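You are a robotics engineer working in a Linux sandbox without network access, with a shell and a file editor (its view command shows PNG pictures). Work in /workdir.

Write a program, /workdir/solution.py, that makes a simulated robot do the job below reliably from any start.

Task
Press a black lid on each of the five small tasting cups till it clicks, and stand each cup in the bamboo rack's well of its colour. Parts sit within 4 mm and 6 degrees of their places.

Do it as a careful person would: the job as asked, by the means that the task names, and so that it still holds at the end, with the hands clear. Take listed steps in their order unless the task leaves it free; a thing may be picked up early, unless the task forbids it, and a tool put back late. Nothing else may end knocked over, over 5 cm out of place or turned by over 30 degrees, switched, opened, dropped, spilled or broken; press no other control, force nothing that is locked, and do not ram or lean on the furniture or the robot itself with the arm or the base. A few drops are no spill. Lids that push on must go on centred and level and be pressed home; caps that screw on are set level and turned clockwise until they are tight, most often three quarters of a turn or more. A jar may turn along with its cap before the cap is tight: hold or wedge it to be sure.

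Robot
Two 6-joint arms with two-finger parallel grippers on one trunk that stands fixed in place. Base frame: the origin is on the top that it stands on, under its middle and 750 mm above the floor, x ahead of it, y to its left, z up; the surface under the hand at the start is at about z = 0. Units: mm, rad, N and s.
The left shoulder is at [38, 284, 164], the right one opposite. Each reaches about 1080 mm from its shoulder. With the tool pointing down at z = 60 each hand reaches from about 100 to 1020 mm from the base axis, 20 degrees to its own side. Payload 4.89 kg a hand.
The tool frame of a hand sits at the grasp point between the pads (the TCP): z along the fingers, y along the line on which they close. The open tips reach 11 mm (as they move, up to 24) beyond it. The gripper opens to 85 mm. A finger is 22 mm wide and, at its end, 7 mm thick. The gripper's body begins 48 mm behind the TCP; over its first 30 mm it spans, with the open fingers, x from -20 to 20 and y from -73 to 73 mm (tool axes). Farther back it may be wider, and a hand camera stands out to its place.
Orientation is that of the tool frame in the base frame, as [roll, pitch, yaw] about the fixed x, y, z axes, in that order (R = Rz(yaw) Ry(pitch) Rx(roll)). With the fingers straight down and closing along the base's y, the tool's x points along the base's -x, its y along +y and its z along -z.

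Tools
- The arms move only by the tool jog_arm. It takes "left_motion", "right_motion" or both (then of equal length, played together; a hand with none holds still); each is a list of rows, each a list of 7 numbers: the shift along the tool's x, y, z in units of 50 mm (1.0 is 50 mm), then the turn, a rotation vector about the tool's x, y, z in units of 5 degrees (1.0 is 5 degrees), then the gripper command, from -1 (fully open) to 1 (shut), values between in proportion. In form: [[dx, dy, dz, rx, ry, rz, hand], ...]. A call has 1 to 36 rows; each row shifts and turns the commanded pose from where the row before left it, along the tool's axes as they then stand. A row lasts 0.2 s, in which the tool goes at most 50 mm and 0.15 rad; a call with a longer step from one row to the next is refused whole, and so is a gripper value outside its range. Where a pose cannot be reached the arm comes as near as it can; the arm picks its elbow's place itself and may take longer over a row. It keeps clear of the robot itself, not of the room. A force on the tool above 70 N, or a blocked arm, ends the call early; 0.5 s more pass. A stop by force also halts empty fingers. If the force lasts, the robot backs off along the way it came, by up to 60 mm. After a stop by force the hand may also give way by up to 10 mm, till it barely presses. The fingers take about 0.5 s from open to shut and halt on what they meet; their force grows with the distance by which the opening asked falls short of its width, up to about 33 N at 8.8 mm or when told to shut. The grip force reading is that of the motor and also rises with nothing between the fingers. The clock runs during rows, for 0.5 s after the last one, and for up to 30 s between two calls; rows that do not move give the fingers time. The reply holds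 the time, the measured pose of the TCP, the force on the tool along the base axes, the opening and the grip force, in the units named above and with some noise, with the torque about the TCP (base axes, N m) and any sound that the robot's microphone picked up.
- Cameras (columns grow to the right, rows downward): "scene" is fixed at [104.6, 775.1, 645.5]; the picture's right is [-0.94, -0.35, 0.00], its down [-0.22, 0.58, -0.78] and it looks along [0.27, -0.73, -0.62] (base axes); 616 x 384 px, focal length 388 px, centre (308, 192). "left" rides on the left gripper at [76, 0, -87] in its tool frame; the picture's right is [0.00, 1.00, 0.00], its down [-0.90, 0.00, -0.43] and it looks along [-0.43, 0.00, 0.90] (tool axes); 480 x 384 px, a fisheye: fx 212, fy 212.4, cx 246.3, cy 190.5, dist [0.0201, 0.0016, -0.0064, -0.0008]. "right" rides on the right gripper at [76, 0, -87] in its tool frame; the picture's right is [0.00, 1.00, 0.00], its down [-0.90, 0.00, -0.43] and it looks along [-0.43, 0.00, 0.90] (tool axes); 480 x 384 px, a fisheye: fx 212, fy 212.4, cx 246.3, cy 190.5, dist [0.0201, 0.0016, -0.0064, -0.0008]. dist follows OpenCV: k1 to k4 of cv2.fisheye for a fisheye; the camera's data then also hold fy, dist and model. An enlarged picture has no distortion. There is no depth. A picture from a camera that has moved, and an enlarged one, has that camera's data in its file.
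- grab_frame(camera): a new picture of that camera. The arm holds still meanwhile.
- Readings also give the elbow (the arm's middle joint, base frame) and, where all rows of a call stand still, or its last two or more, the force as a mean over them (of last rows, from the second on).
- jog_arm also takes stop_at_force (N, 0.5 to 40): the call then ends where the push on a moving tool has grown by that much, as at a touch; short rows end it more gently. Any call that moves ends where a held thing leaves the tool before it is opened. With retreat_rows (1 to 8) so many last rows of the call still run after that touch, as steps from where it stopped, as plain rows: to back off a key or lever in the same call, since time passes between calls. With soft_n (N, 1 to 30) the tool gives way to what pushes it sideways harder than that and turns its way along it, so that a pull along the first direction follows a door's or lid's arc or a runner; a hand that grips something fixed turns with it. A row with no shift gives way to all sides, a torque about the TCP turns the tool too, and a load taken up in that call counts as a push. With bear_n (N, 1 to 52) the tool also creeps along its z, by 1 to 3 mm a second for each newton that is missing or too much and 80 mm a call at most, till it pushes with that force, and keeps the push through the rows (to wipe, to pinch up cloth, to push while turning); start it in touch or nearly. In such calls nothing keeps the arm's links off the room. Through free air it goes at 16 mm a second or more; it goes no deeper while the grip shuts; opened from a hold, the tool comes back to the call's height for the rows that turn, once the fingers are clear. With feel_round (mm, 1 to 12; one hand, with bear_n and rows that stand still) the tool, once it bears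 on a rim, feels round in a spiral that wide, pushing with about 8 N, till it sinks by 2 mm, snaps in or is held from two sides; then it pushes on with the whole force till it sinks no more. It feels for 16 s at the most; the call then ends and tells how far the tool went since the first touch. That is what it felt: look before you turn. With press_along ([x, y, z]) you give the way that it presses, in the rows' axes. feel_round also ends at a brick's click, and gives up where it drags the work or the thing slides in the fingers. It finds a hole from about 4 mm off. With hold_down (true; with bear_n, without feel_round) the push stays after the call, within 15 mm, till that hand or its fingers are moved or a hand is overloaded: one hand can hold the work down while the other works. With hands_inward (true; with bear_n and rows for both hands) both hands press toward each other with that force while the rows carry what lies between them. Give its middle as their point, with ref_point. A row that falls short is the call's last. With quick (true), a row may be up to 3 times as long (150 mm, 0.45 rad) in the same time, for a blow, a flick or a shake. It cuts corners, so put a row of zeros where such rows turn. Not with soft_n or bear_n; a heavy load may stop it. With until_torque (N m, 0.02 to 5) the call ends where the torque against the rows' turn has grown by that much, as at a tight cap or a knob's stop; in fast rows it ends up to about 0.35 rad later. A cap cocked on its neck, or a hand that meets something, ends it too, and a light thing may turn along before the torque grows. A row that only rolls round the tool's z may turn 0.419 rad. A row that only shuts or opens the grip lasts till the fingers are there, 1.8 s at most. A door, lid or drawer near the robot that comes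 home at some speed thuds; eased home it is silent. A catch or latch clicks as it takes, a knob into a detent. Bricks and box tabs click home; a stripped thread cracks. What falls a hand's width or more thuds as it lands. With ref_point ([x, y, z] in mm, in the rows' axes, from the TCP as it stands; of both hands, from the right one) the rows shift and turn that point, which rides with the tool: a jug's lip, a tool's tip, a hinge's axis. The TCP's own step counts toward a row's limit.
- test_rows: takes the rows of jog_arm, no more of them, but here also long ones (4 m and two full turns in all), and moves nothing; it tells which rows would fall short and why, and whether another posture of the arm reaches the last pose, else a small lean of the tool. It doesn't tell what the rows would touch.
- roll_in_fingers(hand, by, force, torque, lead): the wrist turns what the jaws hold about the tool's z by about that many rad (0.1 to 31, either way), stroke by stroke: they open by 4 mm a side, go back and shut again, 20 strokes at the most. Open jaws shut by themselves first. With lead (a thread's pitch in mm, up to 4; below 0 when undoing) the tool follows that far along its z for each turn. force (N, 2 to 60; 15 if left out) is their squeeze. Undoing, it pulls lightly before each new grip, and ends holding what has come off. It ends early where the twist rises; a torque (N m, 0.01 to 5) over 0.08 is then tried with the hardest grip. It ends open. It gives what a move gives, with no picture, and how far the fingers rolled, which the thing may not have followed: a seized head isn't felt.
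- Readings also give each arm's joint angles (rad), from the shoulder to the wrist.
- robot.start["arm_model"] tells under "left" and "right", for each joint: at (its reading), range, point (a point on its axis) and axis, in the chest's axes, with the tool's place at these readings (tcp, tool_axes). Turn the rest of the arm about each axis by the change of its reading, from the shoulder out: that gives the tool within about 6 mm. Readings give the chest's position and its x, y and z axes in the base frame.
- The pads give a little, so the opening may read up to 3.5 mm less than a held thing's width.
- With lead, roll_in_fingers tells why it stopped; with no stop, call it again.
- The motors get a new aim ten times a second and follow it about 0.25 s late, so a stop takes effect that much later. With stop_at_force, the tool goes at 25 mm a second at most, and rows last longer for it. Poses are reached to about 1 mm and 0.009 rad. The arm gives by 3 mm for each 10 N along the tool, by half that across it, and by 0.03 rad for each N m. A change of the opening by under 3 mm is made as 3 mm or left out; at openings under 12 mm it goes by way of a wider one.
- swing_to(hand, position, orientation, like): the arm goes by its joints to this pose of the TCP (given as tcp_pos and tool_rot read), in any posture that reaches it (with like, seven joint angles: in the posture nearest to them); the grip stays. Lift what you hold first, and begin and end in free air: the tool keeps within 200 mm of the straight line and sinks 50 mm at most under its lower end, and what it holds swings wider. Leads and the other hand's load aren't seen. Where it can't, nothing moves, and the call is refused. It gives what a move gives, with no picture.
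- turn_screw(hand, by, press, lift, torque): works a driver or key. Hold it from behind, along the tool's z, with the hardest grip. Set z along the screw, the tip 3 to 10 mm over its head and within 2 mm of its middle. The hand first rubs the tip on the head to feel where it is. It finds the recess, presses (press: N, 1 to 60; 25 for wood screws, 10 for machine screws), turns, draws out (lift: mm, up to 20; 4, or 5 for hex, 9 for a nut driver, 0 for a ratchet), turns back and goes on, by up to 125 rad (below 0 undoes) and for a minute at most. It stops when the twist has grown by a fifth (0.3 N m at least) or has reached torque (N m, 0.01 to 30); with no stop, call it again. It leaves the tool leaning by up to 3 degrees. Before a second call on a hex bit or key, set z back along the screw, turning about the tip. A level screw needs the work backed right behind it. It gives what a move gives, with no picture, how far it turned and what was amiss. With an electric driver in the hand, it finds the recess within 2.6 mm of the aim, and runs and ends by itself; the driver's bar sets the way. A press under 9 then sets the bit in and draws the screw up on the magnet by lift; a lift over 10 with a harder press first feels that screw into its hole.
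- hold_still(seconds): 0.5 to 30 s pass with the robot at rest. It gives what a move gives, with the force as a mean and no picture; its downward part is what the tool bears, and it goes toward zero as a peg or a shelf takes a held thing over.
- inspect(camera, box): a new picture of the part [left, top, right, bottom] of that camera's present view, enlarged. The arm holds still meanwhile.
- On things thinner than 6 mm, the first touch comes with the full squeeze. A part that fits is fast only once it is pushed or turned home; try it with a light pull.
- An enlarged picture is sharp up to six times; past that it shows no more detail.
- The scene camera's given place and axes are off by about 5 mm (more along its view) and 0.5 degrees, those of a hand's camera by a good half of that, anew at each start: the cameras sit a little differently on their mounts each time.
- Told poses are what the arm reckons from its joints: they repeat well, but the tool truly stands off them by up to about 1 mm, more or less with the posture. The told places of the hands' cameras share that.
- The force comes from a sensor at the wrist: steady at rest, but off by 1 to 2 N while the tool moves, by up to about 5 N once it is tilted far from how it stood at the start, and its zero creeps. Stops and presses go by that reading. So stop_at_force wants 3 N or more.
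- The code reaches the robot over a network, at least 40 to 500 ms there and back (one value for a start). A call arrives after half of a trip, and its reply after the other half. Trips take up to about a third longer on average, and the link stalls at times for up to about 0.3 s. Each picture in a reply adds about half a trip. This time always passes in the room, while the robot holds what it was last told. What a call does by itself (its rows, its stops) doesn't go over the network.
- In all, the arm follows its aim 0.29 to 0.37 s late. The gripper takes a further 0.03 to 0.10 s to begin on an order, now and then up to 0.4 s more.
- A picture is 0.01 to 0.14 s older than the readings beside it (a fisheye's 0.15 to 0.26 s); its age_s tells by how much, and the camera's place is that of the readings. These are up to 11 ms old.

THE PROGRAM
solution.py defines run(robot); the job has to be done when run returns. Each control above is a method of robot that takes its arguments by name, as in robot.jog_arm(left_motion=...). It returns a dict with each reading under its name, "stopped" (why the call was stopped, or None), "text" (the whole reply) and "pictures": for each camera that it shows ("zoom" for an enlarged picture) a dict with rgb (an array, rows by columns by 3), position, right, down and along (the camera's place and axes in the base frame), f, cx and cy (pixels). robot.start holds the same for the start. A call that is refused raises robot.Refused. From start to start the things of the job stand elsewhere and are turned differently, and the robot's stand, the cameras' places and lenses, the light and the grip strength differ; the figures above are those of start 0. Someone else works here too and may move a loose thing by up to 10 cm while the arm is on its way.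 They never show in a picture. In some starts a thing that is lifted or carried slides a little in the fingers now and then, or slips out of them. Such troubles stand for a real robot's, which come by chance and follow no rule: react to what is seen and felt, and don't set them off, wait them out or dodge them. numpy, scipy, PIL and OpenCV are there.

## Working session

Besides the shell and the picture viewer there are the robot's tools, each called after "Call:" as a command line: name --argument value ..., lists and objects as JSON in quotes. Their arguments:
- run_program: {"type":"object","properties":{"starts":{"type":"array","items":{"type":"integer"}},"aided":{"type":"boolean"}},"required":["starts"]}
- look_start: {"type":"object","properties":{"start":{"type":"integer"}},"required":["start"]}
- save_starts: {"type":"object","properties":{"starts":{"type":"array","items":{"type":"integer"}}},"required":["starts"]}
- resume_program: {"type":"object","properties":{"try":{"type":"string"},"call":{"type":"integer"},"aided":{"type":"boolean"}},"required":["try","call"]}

Start 0 reads:
time: 0.0
left_tcp_pos: [520.4, 210.0, 353.6]
left_tool_rot: [-3.142, 0.0, 3.142]
left_contact_force: [0.0, 0.0, 0.0]
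left_ft_torque: [0.0, 0.0, 0.0]
left_opening: 85.1
left_finger_force: 0.0
left_joint angles: [0.161, -0.01, 0.0, 1.564, 1.555, 1.571, 0.161]
left_elbow: [55.0, 414.2, 588.9]
right_tcp_pos: [598.3, -168.9, 326.6]
right_tool_rot: [3.141, 0.0, -3.141]
right_contact_force: [0.0, 0.0, 0.0]
right_ft_torque: [0.0, 0.0, 0.0]
right_opening: 85.1
right_finger_force: 0.0
right_joint angles: [0.209, 0.206, 0.0, 1.395, 1.6, 1.571, 0.209]
right_elbow: [144.0, -395.2, 580.1]
chest position: [0.0, 0.0, 164.0]
chest axes: [[1.0, -0.0002, 0.0], [0.0002, 1.0, 0.0], [0.0, 0.0, 1.0]]
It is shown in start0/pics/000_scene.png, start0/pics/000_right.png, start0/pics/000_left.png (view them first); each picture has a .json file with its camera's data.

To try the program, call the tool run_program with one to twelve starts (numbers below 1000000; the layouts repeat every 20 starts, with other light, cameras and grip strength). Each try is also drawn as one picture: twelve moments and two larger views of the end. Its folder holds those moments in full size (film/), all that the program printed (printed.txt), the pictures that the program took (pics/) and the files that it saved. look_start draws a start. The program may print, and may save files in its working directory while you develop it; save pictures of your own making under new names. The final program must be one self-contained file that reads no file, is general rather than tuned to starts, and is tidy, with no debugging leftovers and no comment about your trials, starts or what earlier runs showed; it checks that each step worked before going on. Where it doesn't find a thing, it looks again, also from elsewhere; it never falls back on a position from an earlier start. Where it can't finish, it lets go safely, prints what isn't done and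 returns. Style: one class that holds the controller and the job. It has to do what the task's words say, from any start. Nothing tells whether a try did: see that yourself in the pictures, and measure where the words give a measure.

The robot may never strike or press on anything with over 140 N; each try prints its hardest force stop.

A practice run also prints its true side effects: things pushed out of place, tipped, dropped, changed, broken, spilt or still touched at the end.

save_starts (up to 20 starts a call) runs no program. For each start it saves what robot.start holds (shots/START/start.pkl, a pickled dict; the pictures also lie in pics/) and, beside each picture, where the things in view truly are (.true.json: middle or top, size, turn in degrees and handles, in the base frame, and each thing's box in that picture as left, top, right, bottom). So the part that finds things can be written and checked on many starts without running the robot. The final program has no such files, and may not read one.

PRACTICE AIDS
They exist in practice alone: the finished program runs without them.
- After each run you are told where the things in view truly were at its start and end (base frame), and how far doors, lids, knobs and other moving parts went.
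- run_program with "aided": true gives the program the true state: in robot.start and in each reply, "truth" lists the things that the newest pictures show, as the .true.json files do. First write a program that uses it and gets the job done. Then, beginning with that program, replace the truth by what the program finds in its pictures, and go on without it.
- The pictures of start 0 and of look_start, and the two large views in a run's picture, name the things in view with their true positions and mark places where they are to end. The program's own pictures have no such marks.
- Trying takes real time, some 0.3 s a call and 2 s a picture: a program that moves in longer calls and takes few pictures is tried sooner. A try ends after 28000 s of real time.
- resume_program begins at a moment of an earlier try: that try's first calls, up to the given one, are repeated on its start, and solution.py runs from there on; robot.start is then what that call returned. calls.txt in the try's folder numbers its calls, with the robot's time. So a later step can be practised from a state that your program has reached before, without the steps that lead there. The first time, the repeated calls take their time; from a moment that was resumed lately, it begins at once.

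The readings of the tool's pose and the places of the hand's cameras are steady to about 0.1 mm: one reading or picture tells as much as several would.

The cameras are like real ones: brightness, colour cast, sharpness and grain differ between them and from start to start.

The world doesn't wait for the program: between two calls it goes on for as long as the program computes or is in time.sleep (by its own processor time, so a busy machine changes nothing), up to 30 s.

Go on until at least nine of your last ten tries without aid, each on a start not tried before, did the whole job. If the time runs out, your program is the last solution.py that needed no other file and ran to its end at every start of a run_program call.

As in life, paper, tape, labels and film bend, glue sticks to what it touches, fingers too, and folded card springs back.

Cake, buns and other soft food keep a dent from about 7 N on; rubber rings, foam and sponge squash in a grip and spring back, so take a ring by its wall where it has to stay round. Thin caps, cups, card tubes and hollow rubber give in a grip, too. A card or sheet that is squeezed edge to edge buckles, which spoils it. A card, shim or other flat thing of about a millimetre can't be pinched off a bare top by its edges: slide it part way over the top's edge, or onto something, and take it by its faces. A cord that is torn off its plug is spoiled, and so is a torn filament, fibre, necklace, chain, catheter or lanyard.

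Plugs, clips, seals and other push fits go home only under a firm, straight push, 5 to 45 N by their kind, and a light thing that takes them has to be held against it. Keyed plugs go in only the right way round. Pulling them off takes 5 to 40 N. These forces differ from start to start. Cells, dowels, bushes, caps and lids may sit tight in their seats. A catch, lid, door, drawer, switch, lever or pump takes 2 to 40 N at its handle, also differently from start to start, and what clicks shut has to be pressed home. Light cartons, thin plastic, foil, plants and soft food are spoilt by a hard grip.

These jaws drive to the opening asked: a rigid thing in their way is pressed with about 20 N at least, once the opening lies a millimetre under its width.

```bash
cd /workdir; ls -laR . | head -50; cat start0/pics/*.json; nproc; free -g
```

```text
.:
total 16
drwxr-xr-x  4 agent agent 4096 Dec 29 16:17 .
drwxr-xr-x 22 root  root  4096 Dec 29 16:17 ..
drwxr-xr-x  2 agent agent 4096 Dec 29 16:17 pics
drwxr-xr-x  3 agent agent 4096 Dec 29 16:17 start0

./pics:
total 8
drwxr-xr-x 2 agent agent 4096 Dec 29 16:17 .
drwxr-xr-x 4 agent agent 4096 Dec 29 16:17 ..

./start0:
total 12
drwxr-xr-x 3 agent agent 4096 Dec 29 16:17 .
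drwxr-xr-x 4 agent agent 4096 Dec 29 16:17 ..
drwxr-xr-x 2 agent agent 4096 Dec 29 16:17 pics

./start0/pics:
total 936
drwxr-xr-x 2 agent agent   4096 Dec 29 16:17 .
drwxr-xr-x 3 agent agent   4096 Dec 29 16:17 ..
-rw-r--r-- 1 agent agent    269 Jan  1  1970 000_left.json
-rw-r--r-- 1 agent agent 301829 Jan  1  1970 000_left.png
-rw-r--r-- 1 agent agent    272 Jan  1  1970 000_right.json
-rw-r--r-- 1 agent agent 266367 Jan  1  1970 000_right.png
-rw-r--r-- 1 agent agent    195 Jan  1  1970 000_scene.json
-rw-r--r-- 1 agent agent 363895 Jan  1  1970 000_scene.png
{"position": [444.4, 209.7, 439.6], "right": [-0.0011, 1.0, 0.0003], "down": [0.9022, 0.0008, 0.4314], "along": [0.4314, 0.0007, -0.9022], "f": 212.0, "cx": 246.3, "cy": 190.5, "fy": 212.4, "dist": [0.0201, 0.0016, -0.0064, -0.0008], "model": "fisheye", "age_s": 0.243}{"position": [521.6, -168.4, 413.2], "right": [0.0006, 1.0, -0.0001], "down": [0.9023, -0.0005, 0.4311], "along": [0.4311, -0.0004, -0.9023], "f": 212.0, "cx": 246.3, "cy": 190.5, "fy": 212.4, "dist": [0.0201, 0.0016, -0.0064, -0.0008], "model": "fisheye", "age_s": 0.229}{"position": [104.6, 775.1, 645.5], "right": [-0.9376, -0.3477, 0.0], "down": [-0.2162, 0.583, -0.7832], "along": [0.2723, -0.7343, -0.6218], "f": 388.4, "cx": 308.0, "cy": 192.0, "age_s": 0.114}2
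               total        used        free      shared  buff/cache   available
Mem:               3           0           3           0           0           3
Swap:              0           0           0
```

View /workdir/start0/pics/000_scene.png

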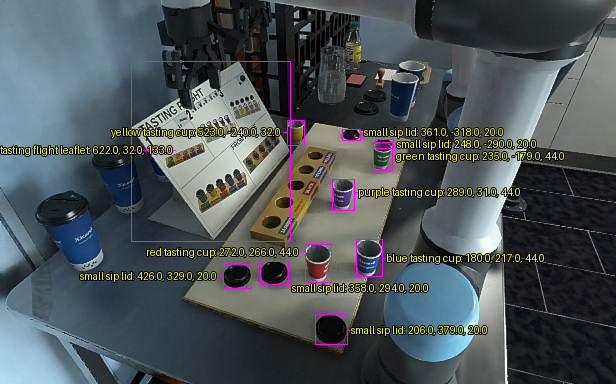

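View /workdir/start0/pics/000_right.png

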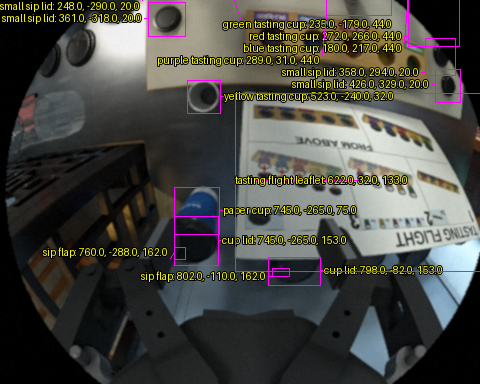

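View /workdir/start0/pics/000_left.png

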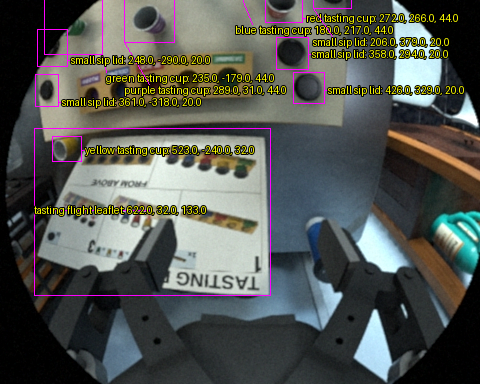

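Call:
save_starts --starts '[0,1,2,3,4,5,6,7,8,9,10,11,12,13,14,15,16,17,18,19]'

```text
shots/0: start.pkl, pics/000_scene.true.json, pics/000_right.true.json, pics/000_left.true.json
shots/1: start.pkl, pics/000_scene.true.json, pics/000_right.true.json, pics/000_left.true.json
shots/2: start.pkl, pics/000_scene.true.json, pics/000_right.true.json, pics/000_left.true.json
shots/3: start.pkl, pics/000_scene.true.json, pics/000_right.true.json, pics/000_left.true.json
shots/4: start.pkl, pics/000_scene.true.json, pics/000_right.true.json, pics/000_left.true.json
shots/5: start.pkl, pics/000_scene.true.json, pics/000_right.true.json, pics/000_left.true.json
shots/6: start.pkl, pics/000_scene.true.json, pics/000_right.true.json, pics/000_left.true.json
shots/7: start.pkl, pics/000_scene.true.json, pics/000_right.true.json, pics/000_left.true.json
shots/8: start.pkl, pics/000_scene.true.json, pics/000_right.true.json, pics/000_left.true.json
shots/9: start.pkl, pics/000_scene.true.json, pics/000_right.true.json, pics/000_left.true.json
shots/10: start.pkl, pics/000_scene.true.json, pics/000_right.true.json, pics/000_left.true.json
shots/11: start.pkl, pics/000_scene.true.json, pics/000_right.true.json, pics/000_left.true.json
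shots/12: start.pkl, pics/000_scene.true.json, pics/000_right.true.json, pics/000_left.true.json
shots/13: start.pkl, pics/000_scene.true.json, pics/000_right.true.json, pics/000_left.true.json
shots/14: start.pkl, pics/000_scene.true.json, pics/000_right.true.json, pics/000_left.true.json
shots/15: start.pkl, pics/000_scene.true.json, pics/000_right.true.json, pics/000_left.true.json
shots/16: start.pkl, pics/000_scene.true.json, pics/000_right.true.json, pics/000_left.true.json
shots/17: start.pkl, pics/000_scene.true.json, pics/000_right.true.json, pics/000_left.true.json
shots/18: start.pkl, pics/000_scene.true.json, pics/000_right.true.json, pics/000_left.true.json
shots/19: start.pkl, pics/000_scene.true.json, pics/000_right.true.json, pics/000_left.true.json
```

```bash
cd /workdir; ls -R shots/0; python3 -c "
import json,pickle
for c in ['scene','left','right']:
    d=json.load(open(f'shots/0/pics/000_{c}.true.json'))
    print(c, type(d))
    for t in (d if isinstance(d,list) else d.items()): print(t)
s=pickle.load(open('shots/0/start.pkl','rb'))
for k,v in s.items():
    if k=='pictures':
        for c,p in v.items(): print(c,{kk:(vv if kk!='rgb' else vv.shape) for kk,vv in p.items()})
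    else: print(k,repr(v))
"; python3 -c "import cv2,scipy,numpy,sys;print(cv2.__version__,scipy.__version__,numpy.__version__,sys.version)"; pip list 2>/dev/null
```

```text
shots/0:
pics
start.pkl

shots/0/pics:
000_left.json
000_left.png
000_left.true.json
000_right.json
000_right.png
000_right.true.json
000_scene.json
000_scene.png
000_scene.true.json
scene <class 'dict'>
('time_s', 0.0)
('things', [{'name': 'green tasting cup', 'centre': [235.0, -179.0, 44.0], 'size': [52.0, 52.0, 64.0], 'yaw': 112.0, 'tilt': 0, 'foot_top_z': [12.0, 76.0], 'box': [373, 142, 392, 170]}, {'name': 'yellow tasting cup', 'centre': [523.0, -240.0, 32.0], 'size': [52.0, 52.0, 64.0], 'yaw': 89.0, 'tilt': 0, 'foot_top_z': [0.0, 64.0], 'box': [287, 120, 304, 145]}, {'name': 'red tasting cup', 'centre': [272.0, 266.0, 44.0], 'size': [52.0, 52.0, 64.0], 'yaw': -172.0, 'tilt': 0, 'foot_top_z': [12.0, 76.0], 'box': [305, 244, 331, 282]}, {'name': 'blue tasting cup', 'centre': [180.0, 217.0, 44.0], 'size': [52.0, 52.0, 64.0], 'yaw': -84.0, 'tilt': 0, 'foot_top_z': [12.0, 76.0], 'box': [356, 239, 382, 276]}, {'name': 'purple tasting cup', 'centre': [289.0, 31.0, 44.0], 'size': [52.0, 52.0, 64.0], 'yaw': -109.0, 'tilt': 0, 'foot_top_z': [12.0, 76.0], 'box': [332, 179, 354, 210]}, {'name': 'small sip lid', 'centre': [358.0, 294.0, 20.0], 'size': [58.0, 58.0, 15.0], 'yaw': -90.0, 'tilt': 0, 'foot_top_z': [12.0, 27.0], 'box': [260, 261, 288, 284]}, {'name': 'small sip lid', 'centre': [426.0, 329.0, 20.0], 'size': [58.0, 58.0, 15.0], 'yaw': -145.0, 'tilt': 0, 'foot_top_z': [12.0, 27.0], 'box': [223, 264, 251, 288]}, {'name': 'small sip lid', 'centre': [248.0, -290.0, 20.0], 'size': [58.0, 58.0, 15.0], 'yaw': 177.0, 'tilt': 0, 'foot_top_z': [12.0, 27.0], 'box': [375, 139, 393, 148]}, {'name': 'small sip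 lid', 'centre': [361.0, -318.0, 20.0], 'size': [58.0, 58.0, 15.0], 'yaw': 133.0, 'tilt': 0, 'foot_top_z': [12.0, 27.0], 'box': [342, 129, 360, 140]}, {'name': 'small sip lid', 'centre': [206.0, 379.0, 20.0], 'size': [58.0, 58.0, 15.0], 'yaw': -121.0, 'tilt': 0, 'foot_top_z': [12.0, 27.0], 'box': [315, 314, 347, 344]}, {'name': 'cup lid', 'centre': [745.0, -265.0, 153.0], 'size': [96.0, 96.0, 17.0], 'yaw': 31.0, 'tilt': 0, 'foot_top_z': [144.0, 161.0]}, {'name': 'sip flap', 'centre': [760.0, -288.0, 162.0], 'handles': [[767.0, -300.0, 162.0]], 'moves': 'turns', 'axis': [-0.86, -0.52, 0.0], 'pivot': [753.0, -277.0, 162.0], 'now': 0.0, 'shut_open': [0.0, 184.0]}, {'name': 'sip flap', 'centre': [802.0, -110.0, 162.0], 'handles': [[803.0, -123.0, 162.0]], 'moves': 'turns', 'axis': [-0.99, -0.12, 0.0], 'pivot': [800.0, -96.0, 162.0], 'now': 0.0, 'shut_open': [0.0, 184.0]}, {'name': 'cup lid', 'centre': [798.0, -82.0, 153.0], 'size': [96.0, 96.0, 17.0], 'yaw': 7.0, 'tilt': 0, 'foot_top_z': [144.0, 161.0]}, {'name': 'paper cup', 'centre': [745.0, -265.0, 75.0], 'size': [89.0, 87.0, 150.0], 'yaw': 31.0, 'tilt': 0, 'foot_top_z': [0.0, 150.0]}, {'name': 'tasting flight leaflet', 'centre': [622.0, 32.0, 133.0], 'size': [420.0, 193.0, 265.0], 'yaw': -92.0, 'tilt': 0, 'foot_top_z': [0.0, 265.0], 'box': [131, 61, 290, 241]}])
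left <class 'dict'>
('time_s', 0.0)
('things', [{'name': 'green tasting cup', 'centre': [235.0, -179.0, 44.0], 'size': [52.0, 52.0, 64.0], 'yaw': 112.0, 'tilt': 0, 'foot_top_z': [12.0, 76.0], 'box': [44, -3, 102, 54]}, {'name': 'yellow tasting cup', 'centre': [523.0, -240.0, 32.0], 'size': [52.0, 52.0, 64.0], 'yaw': 89.0, 'tilt': 0, 'foot_top_z': [0.0, 64.0], 'box': [52, 136, 81, 161]}, {'name': 'red tasting cup', 'centre': [272.0, 266.0, 44.0], 'size': [52.0, 52.0, 64.0], 'yaw': -172.0, 'tilt': 0, 'foot_top_z': [12.0, 76.0], 'box': [265, -14, 302, 22]}, {'name': 'blue tasting cup', 'centre': [180.0, 217.0, 44.0], 'size': [52.0, 52.0, 64.0], 'yaw': -84.0, 'tilt': 0, 'foot_top_z': [12.0, 76.0], 'box': [235, -52, 270, -19]}, {'name': 'purple tasting cup', 'centre': [289.0, 31.0, 44.0], 'size': [52.0, 52.0, 64.0], 'yaw': -109.0, 'tilt': 0, 'foot_top_z': [12.0, 76.0], 'box': [124, -1, 174, 42]}, {'name': 'small sip lid', 'centre': [358.0, 294.0, 20.0], 'size': [58.0, 58.0, 15.0], 'yaw': -90.0, 'tilt': 0, 'foot_top_z': [12.0, 27.0], 'box': [276, 37, 308, 69]}, {'name': 'small sip lid', 'centre': [426.0, 329.0, 20.0], 'size': [58.0, 58.0, 15.0], 'yaw': -145.0, 'tilt': 0, 'foot_top_z': [12.0, 27.0], 'box': [293, 72, 324, 103]}, {'name': 'small sip lid', 'centre': [248.0, -290.0, 20.0], 'size': [58.0, 58.0, 15.0], 'yaw': 177.0, 'tilt': 0, 'foot_top_z': [12.0, 27.0], 'box': [37, 29, 67, 66]}, {'name': 'small sip lid', 'centre': [361.0, -318.0, 20.0], 'size': [58.0, 58.0, 15.0], 'yaw': 133.0, 'tilt': 0, 'foot_top_z': [12.0, 27.0], 'box': [35, 74, 58, 106]}, {'name': 'small sip lid', 'centre': [206.0, 379.0, 20.0], 'size': [58.0, 58.0, 15.0], 'yaw': -121.0, 'tilt': 0, 'foot_top_z': [12.0, 27.0], 'box': [313, -23, 351, 8]}, {'name': 'cup lid', 'centre': [745.0, -265.0, 153.0], 'size':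 [96.0, 96.0, 17.0], 'yaw': 31.0, 'tilt': 0, 'foot_top_z': [144.0, 161.0]}, {'name': 'sip flap', 'centre': [760.0, -288.0, 162.0], 'handles': [[767.0, -300.0, 162.0]], 'moves': 'turns', 'axis': [-0.86, -0.52, 0.0], 'pivot': [753.0, -277.0, 162.0], 'now': 0.0, 'shut_open': [0.0, 184.0]}, {'name': 'sip flap', 'centre': [802.0, -110.0, 162.0], 'handles': [[803.0, -123.0, 162.0]], 'moves': 'turns', 'axis': [-0.99, -0.12, 0.0], 'pivot': [800.0, -96.0, 162.0], 'now': 0.0, 'shut_open': [0.0, 184.0]}, {'name': 'cup lid', 'centre': [798.0, -82.0, 153.0], 'size': [96.0, 96.0, 17.0], 'yaw': 7.0, 'tilt': 0, 'foot_top_z': [144.0, 161.0]}, {'name': 'paper cup', 'centre': [745.0, -265.0, 75.0], 'size': [89.0, 87.0, 150.0], 'yaw': 31.0, 'tilt': 0, 'foot_top_z': [0.0, 150.0]}, {'name': 'tasting flight leaflet', 'centre': [622.0, 32.0, 133.0], 'size': [420.0, 193.0, 265.0], 'yaw': -92.0, 'tilt': 0, 'foot_top_z': [0.0, 265.0], 'box': [34, 128, 270, 295]}])
right <class 'dict'>
('time_s', 0.0)
('things', [{'name': 'green tasting cup', 'centre': [235.0, -179.0, 44.0], 'size': [52.0, 52.0, 64.0], 'yaw': 112.0, 'tilt': 0, 'foot_top_z': [12.0, 76.0], 'box': [223, -53, 258, -32]}, {'name': 'yellow tasting cup', 'centre': [523.0, -240.0, 32.0], 'size': [52.0, 52.0, 64.0], 'yaw': 89.0, 'tilt': 0, 'foot_top_z': [0.0, 64.0], 'box': [187, 80, 220, 113]}, {'name': 'red tasting cup', 'centre': [272.0, 266.0, 44.0], 'size': [52.0, 52.0, 64.0], 'yaw': -172.0, 'tilt': 0, 'foot_top_z': [12.0, 76.0], 'box': [408, -9, 459, 46]}, {'name': 'blue tasting cup', 'centre': [180.0, 217.0, 44.0], 'size': [52.0, 52.0, 64.0], 'yaw': -84.0, 'tilt': 0, 'foot_top_z': [12.0, 76.0], 'box': [408, -15, 418, -7]}, {'name': 'purple tasting cup', 'centre': [289.0, 31.0, 44.0], 'size': [52.0, 52.0, 64.0], 'yaw': -109.0, 'tilt':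 0, 'foot_top_z': [12.0, 76.0], 'box': [326, -38, 391, 15]}, {'name': 'small sip lid', 'centre': [358.0, 294.0, 20.0], 'size': [58.0, 58.0, 15.0], 'yaw': -90.0, 'tilt': 0, 'foot_top_z': [12.0, 27.0], 'box': [425, 38, 455, 75]}, {'name': 'small sip lid', 'centre': [426.0, 329.0, 20.0], 'size': [58.0, 58.0, 15.0], 'yaw': -145.0, 'tilt': 0, 'foot_top_z': [12.0, 27.0], 'box': [435, 69, 460, 102]}, {'name': 'small sip lid', 'centre': [248.0, -290.0, 20.0], 'size': [58.0, 58.0, 15.0], 'yaw': 177.0, 'tilt': 0, 'foot_top_z': [12.0, 27.0], 'box': [164, -44, 203, -15]}, {'name': 'small sip lid', 'centre': [361.0, -318.0, 20.0], 'size': [58.0, 58.0, 15.0], 'yaw': 133.0, 'tilt': 0, 'foot_top_z': [12.0, 27.0], 'box': [148, 2, 185, 36]}, {'name': 'small sip lid', 'centre': [206.0, 379.0, 20.0], 'size': [58.0, 58.0, 15.0], 'yaw': -121.0, 'tilt': 0, 'foot_top_z': [12.0, 27.0]}, {'name': 'cup lid', 'centre': [745.0, -265.0, 153.0], 'size': [96.0, 96.0, 17.0], 'yaw': 31.0, 'tilt': 0, 'foot_top_z': [144.0, 161.0], 'box': [174, 216, 218, 265]}, {'name': 'sip flap', 'centre': [760.0, -288.0, 162.0], 'handles': [[767.0, -300.0, 162.0]], 'moves': 'turns', 'axis': [-0.86, -0.52, 0.0], 'pivot': [753.0, -277.0, 162.0], 'now': 0.0, 'shut_open': [0.0, 184.0], 'box': [174, 247, 185, 259]}, {'name': 'sip flap', 'centre': [802.0, -110.0, 162.0], 'handles': [[803.0, -123.0, 162.0]], 'moves': 'turns', 'axis': [-0.99, -0.12, 0.0], 'pivot': [800.0, -96.0, 162.0], 'now': 0.0, 'shut_open': [0.0, 184.0], 'box': [272, 268, 289, 276]}, {'name': 'cup lid', 'centre': [798.0, -82.0, 153.0], 'size': [96.0, 96.0, 17.0], 'yaw': 7.0, 'tilt': 0, 'foot_top_z': [144.0, 161.0], 'box': [268, 257, 320, 285]}, {'name': 'paper cup', 'centre': [745.0, -265.0, 75.0], 'size': [89.0, 87.0, 150.0], 'yaw': 31.0, 'tilt': 0, 'foot_top_z':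 [0.0, 150.0], 'box': [174, 187, 219, 234]}, {'name': 'tasting flight leaflet', 'centre': [622.0, 32.0, 133.0], 'size': [420.0, 193.0, 265.0], 'yaw': -92.0, 'tilt': 0, 'foot_top_z': [0.0, 265.0], 'box': [235, 93, 481, 271]}])
stopped None
text 'time: 0.0\nleft_tcp_pos: [520.4, 210.0, 353.6]\nleft_tool_rot: [-3.142, 0.0, 3.142]\nleft_contact_force: [0.0, 0.0, 0.0]\nleft_ft_torque: [0.0, 0.0, 0.0]\nleft_opening: 85.1\nleft_finger_force: 0.0\nleft_joint angles: [0.161, -0.01, 0.0, 1.564, 1.555, 1.571, 0.161]\nleft_elbow: [55.0, 414.2, 588.9]\nright_tcp_pos: [598.3, -168.9, 326.6]\nright_tool_rot: [3.141, 0.0, -3.141]\nright_contact_force: [0.0, 0.0, 0.0]\nright_ft_torque: [0.0, 0.0, 0.0]\nright_opening: 85.1\nright_finger_force: 0.0\nright_joint angles: [0.209, 0.206, 0.0, 1.395, 1.6, 1.571, 0.209]\nright_elbow: [144.0, -395.2, 580.1]\nchest position: [0.0, 0.0, 164.0]\nchest axes: [[1.0, -0.0002, 0.0], [0.0002, 1.0, 0.0], [0.0, 0.0, 1.0]]'
time 0.0
left_tcp_pos [520.4, 210.0, 353.6]
left_tool_rot [-3.142, 0.0, 3.142]
left_contact_force [0.0, 0.0, 0.0]
left_ft_torque [0.0, 0.0, 0.0]
left_opening 85.1
left_finger_force 0.0
left_joint angles [0.161, -0.01, 0.0, 1.564, 1.555, 1.571, 0.161]
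left_elbow [55.0, 414.2, 588.9]
right_tcp_pos [598.3, -168.9, 326.6]
right_tool_rot [3.141, 0.0, -3.141]
right_contact_force [0.0, 0.0, 0.0]
right_ft_torque [0.0, 0.0, 0.0]
right_opening 85.1
right_finger_force 0.0
right_joint angles [0.209, 0.206, 0.0, 1.395, 1.6, 1.571, 0.209]
right_elbow [144.0, -395.2, 580.1]
chest position [0.0, 0.0, 164.0]
chest axes [[1.0, -0.0002, 0.0], [0.0002, 1.0, 0.0], [0.0, 0.0, 1.0]]
scene {'position': array([104.6, 775.1, 645.5]), 'right': array([-0.9376, -0.3477,  0.    ]), 'down': array([-0.2162,  0.583 , -0.7832]), 'along': array([ 0.2723, -0.7343, -0.6218]), 'f': 388.4, 'cx': 308.0, 'cy': 192.0, 'age_s': 0.114, 'rgb': (384, 616, 3)}
right {'position': array([ 521.6, -168.4,  413.2]), 'right': array([ 6.e-04,  1.e+00, -1.e-04]), 'down': array([ 9.023e-01, -5.000e-04,  4.311e-01]), 'along': array([ 4.311e-01, -4.000e-04, -9.023e-01]), 'f': 212.0, 'cx': 246.3, 'cy': 190.5, 'fy': 212.4, 'dist': array([ 0.0201,  0.0016, -0.0064, -0.0008]), 'model': 'fisheye', 'age_s': 0.229, 'rgb': (384, 480, 3)}
left {'position': array([444.4, 209.7, 439.6]), 'right': array([-1.1e-03,  1.0e+00,  3.0e-04]), 'down': array([9.022e-01, 8.000e-04, 4.314e-01]), 'along': array([ 4.314e-01,  7.000e-04, -9.022e-01]), 'f': 212.0, 'cx': 246.3, 'cy': 190.5, 'fy': 212.4, 'dist': array([ 0.0201,  0.0016, -0.0064, -0.0008]), 'model': 'fisheye', 'age_s': 0.243, 'rgb': (384, 480, 3)}
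arm_model {'left': {'at': [0.15987, -0.01012, 0.0, 1.56399, 1.55422, 1.57149, 0.16092], 'range': [[-2.96706, 2.96706], [-1.65806, 1.95477], [0.0, 0.0], [0.03491, 2.86234], [-1.15192, 4.76475], [-2.96706, 2.96706], [-3.05433, 3.05433]], 'point': [[60.0, 420.0, 0.0], [38.0, 283.8, 0.0], [38.0, 283.8, 0.0], [54.7, 413.8, 425.0], [441.6, 351.4, 431.6], [421.4, 226.0, 431.6], [520.2, 210.1, 331.7]], 'axis': [[0.0, 0.0, -1.0], [0.1592, 0.9873, 0.0], [0.0, 0.0, 0.0], [0.1592, 0.9873, 0.0], [-0.1592, -0.9873, 0.0], [0.9873, -0.1592, 0.0004], [-0.0005, -0.0006, 1.0]], 'slides': [False, False, False, False, False, False, False], 'tcp': [520.2, 210.2, 189.6], 'tool_axes': [[-1.0, -0.0011, -0.0005], [-0.0011, 1.0, 0.0006], [0.0005, 0.0006, -1.0]]}, 'right': {'at': [0.20892, 0.20612, 0.0, 1.39382, 1.60012, 1.57045, 0.20961], 'range': [[-2.96706, 2.96706], [-1.65806, 1.95477], [0.0, 0.0], [0.03491, 2.86234], [-1.15192, 4.76475], [-2.96706, 2.96706], [-3.05433, 3.05433]], 'point': [[60.0, -420.0, 0.0], [31.4, -285.0, 0.0], [31.4, -285.0, 0.0], [143.7, -395.1, 416.0], [527.0, -313.8, 404.6], [500.6, -189.6, 404.6], [598.5, -168.8, 304.6]], 'axis': [[0.0, 0.0, 1.0], [-0.2074, 0.9783, 0.0], [0.0, 0.0, 0.0], [-0.2074, 0.9783, 0.0], [0.2074, -0.9783, 0.0], [-0.9783, -0.2074, -0.0001], [0.0001, 0.0003, -1.0]], 'slides': [False, False, False, False, False, False, False], 'tcp': [598.5, -168.8, 162.5], 'tool_axes': [[-1.0, 0.0006, -0.0001], [0.0006, 1.0, 0.0003], [0.0001, 0.0003, -1.0]]}}
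4.12.0 1.16.1 2.3.5 3.13.15 (main, Aug  5 2026, 12:25:43) [GCC 15.3.0]
```

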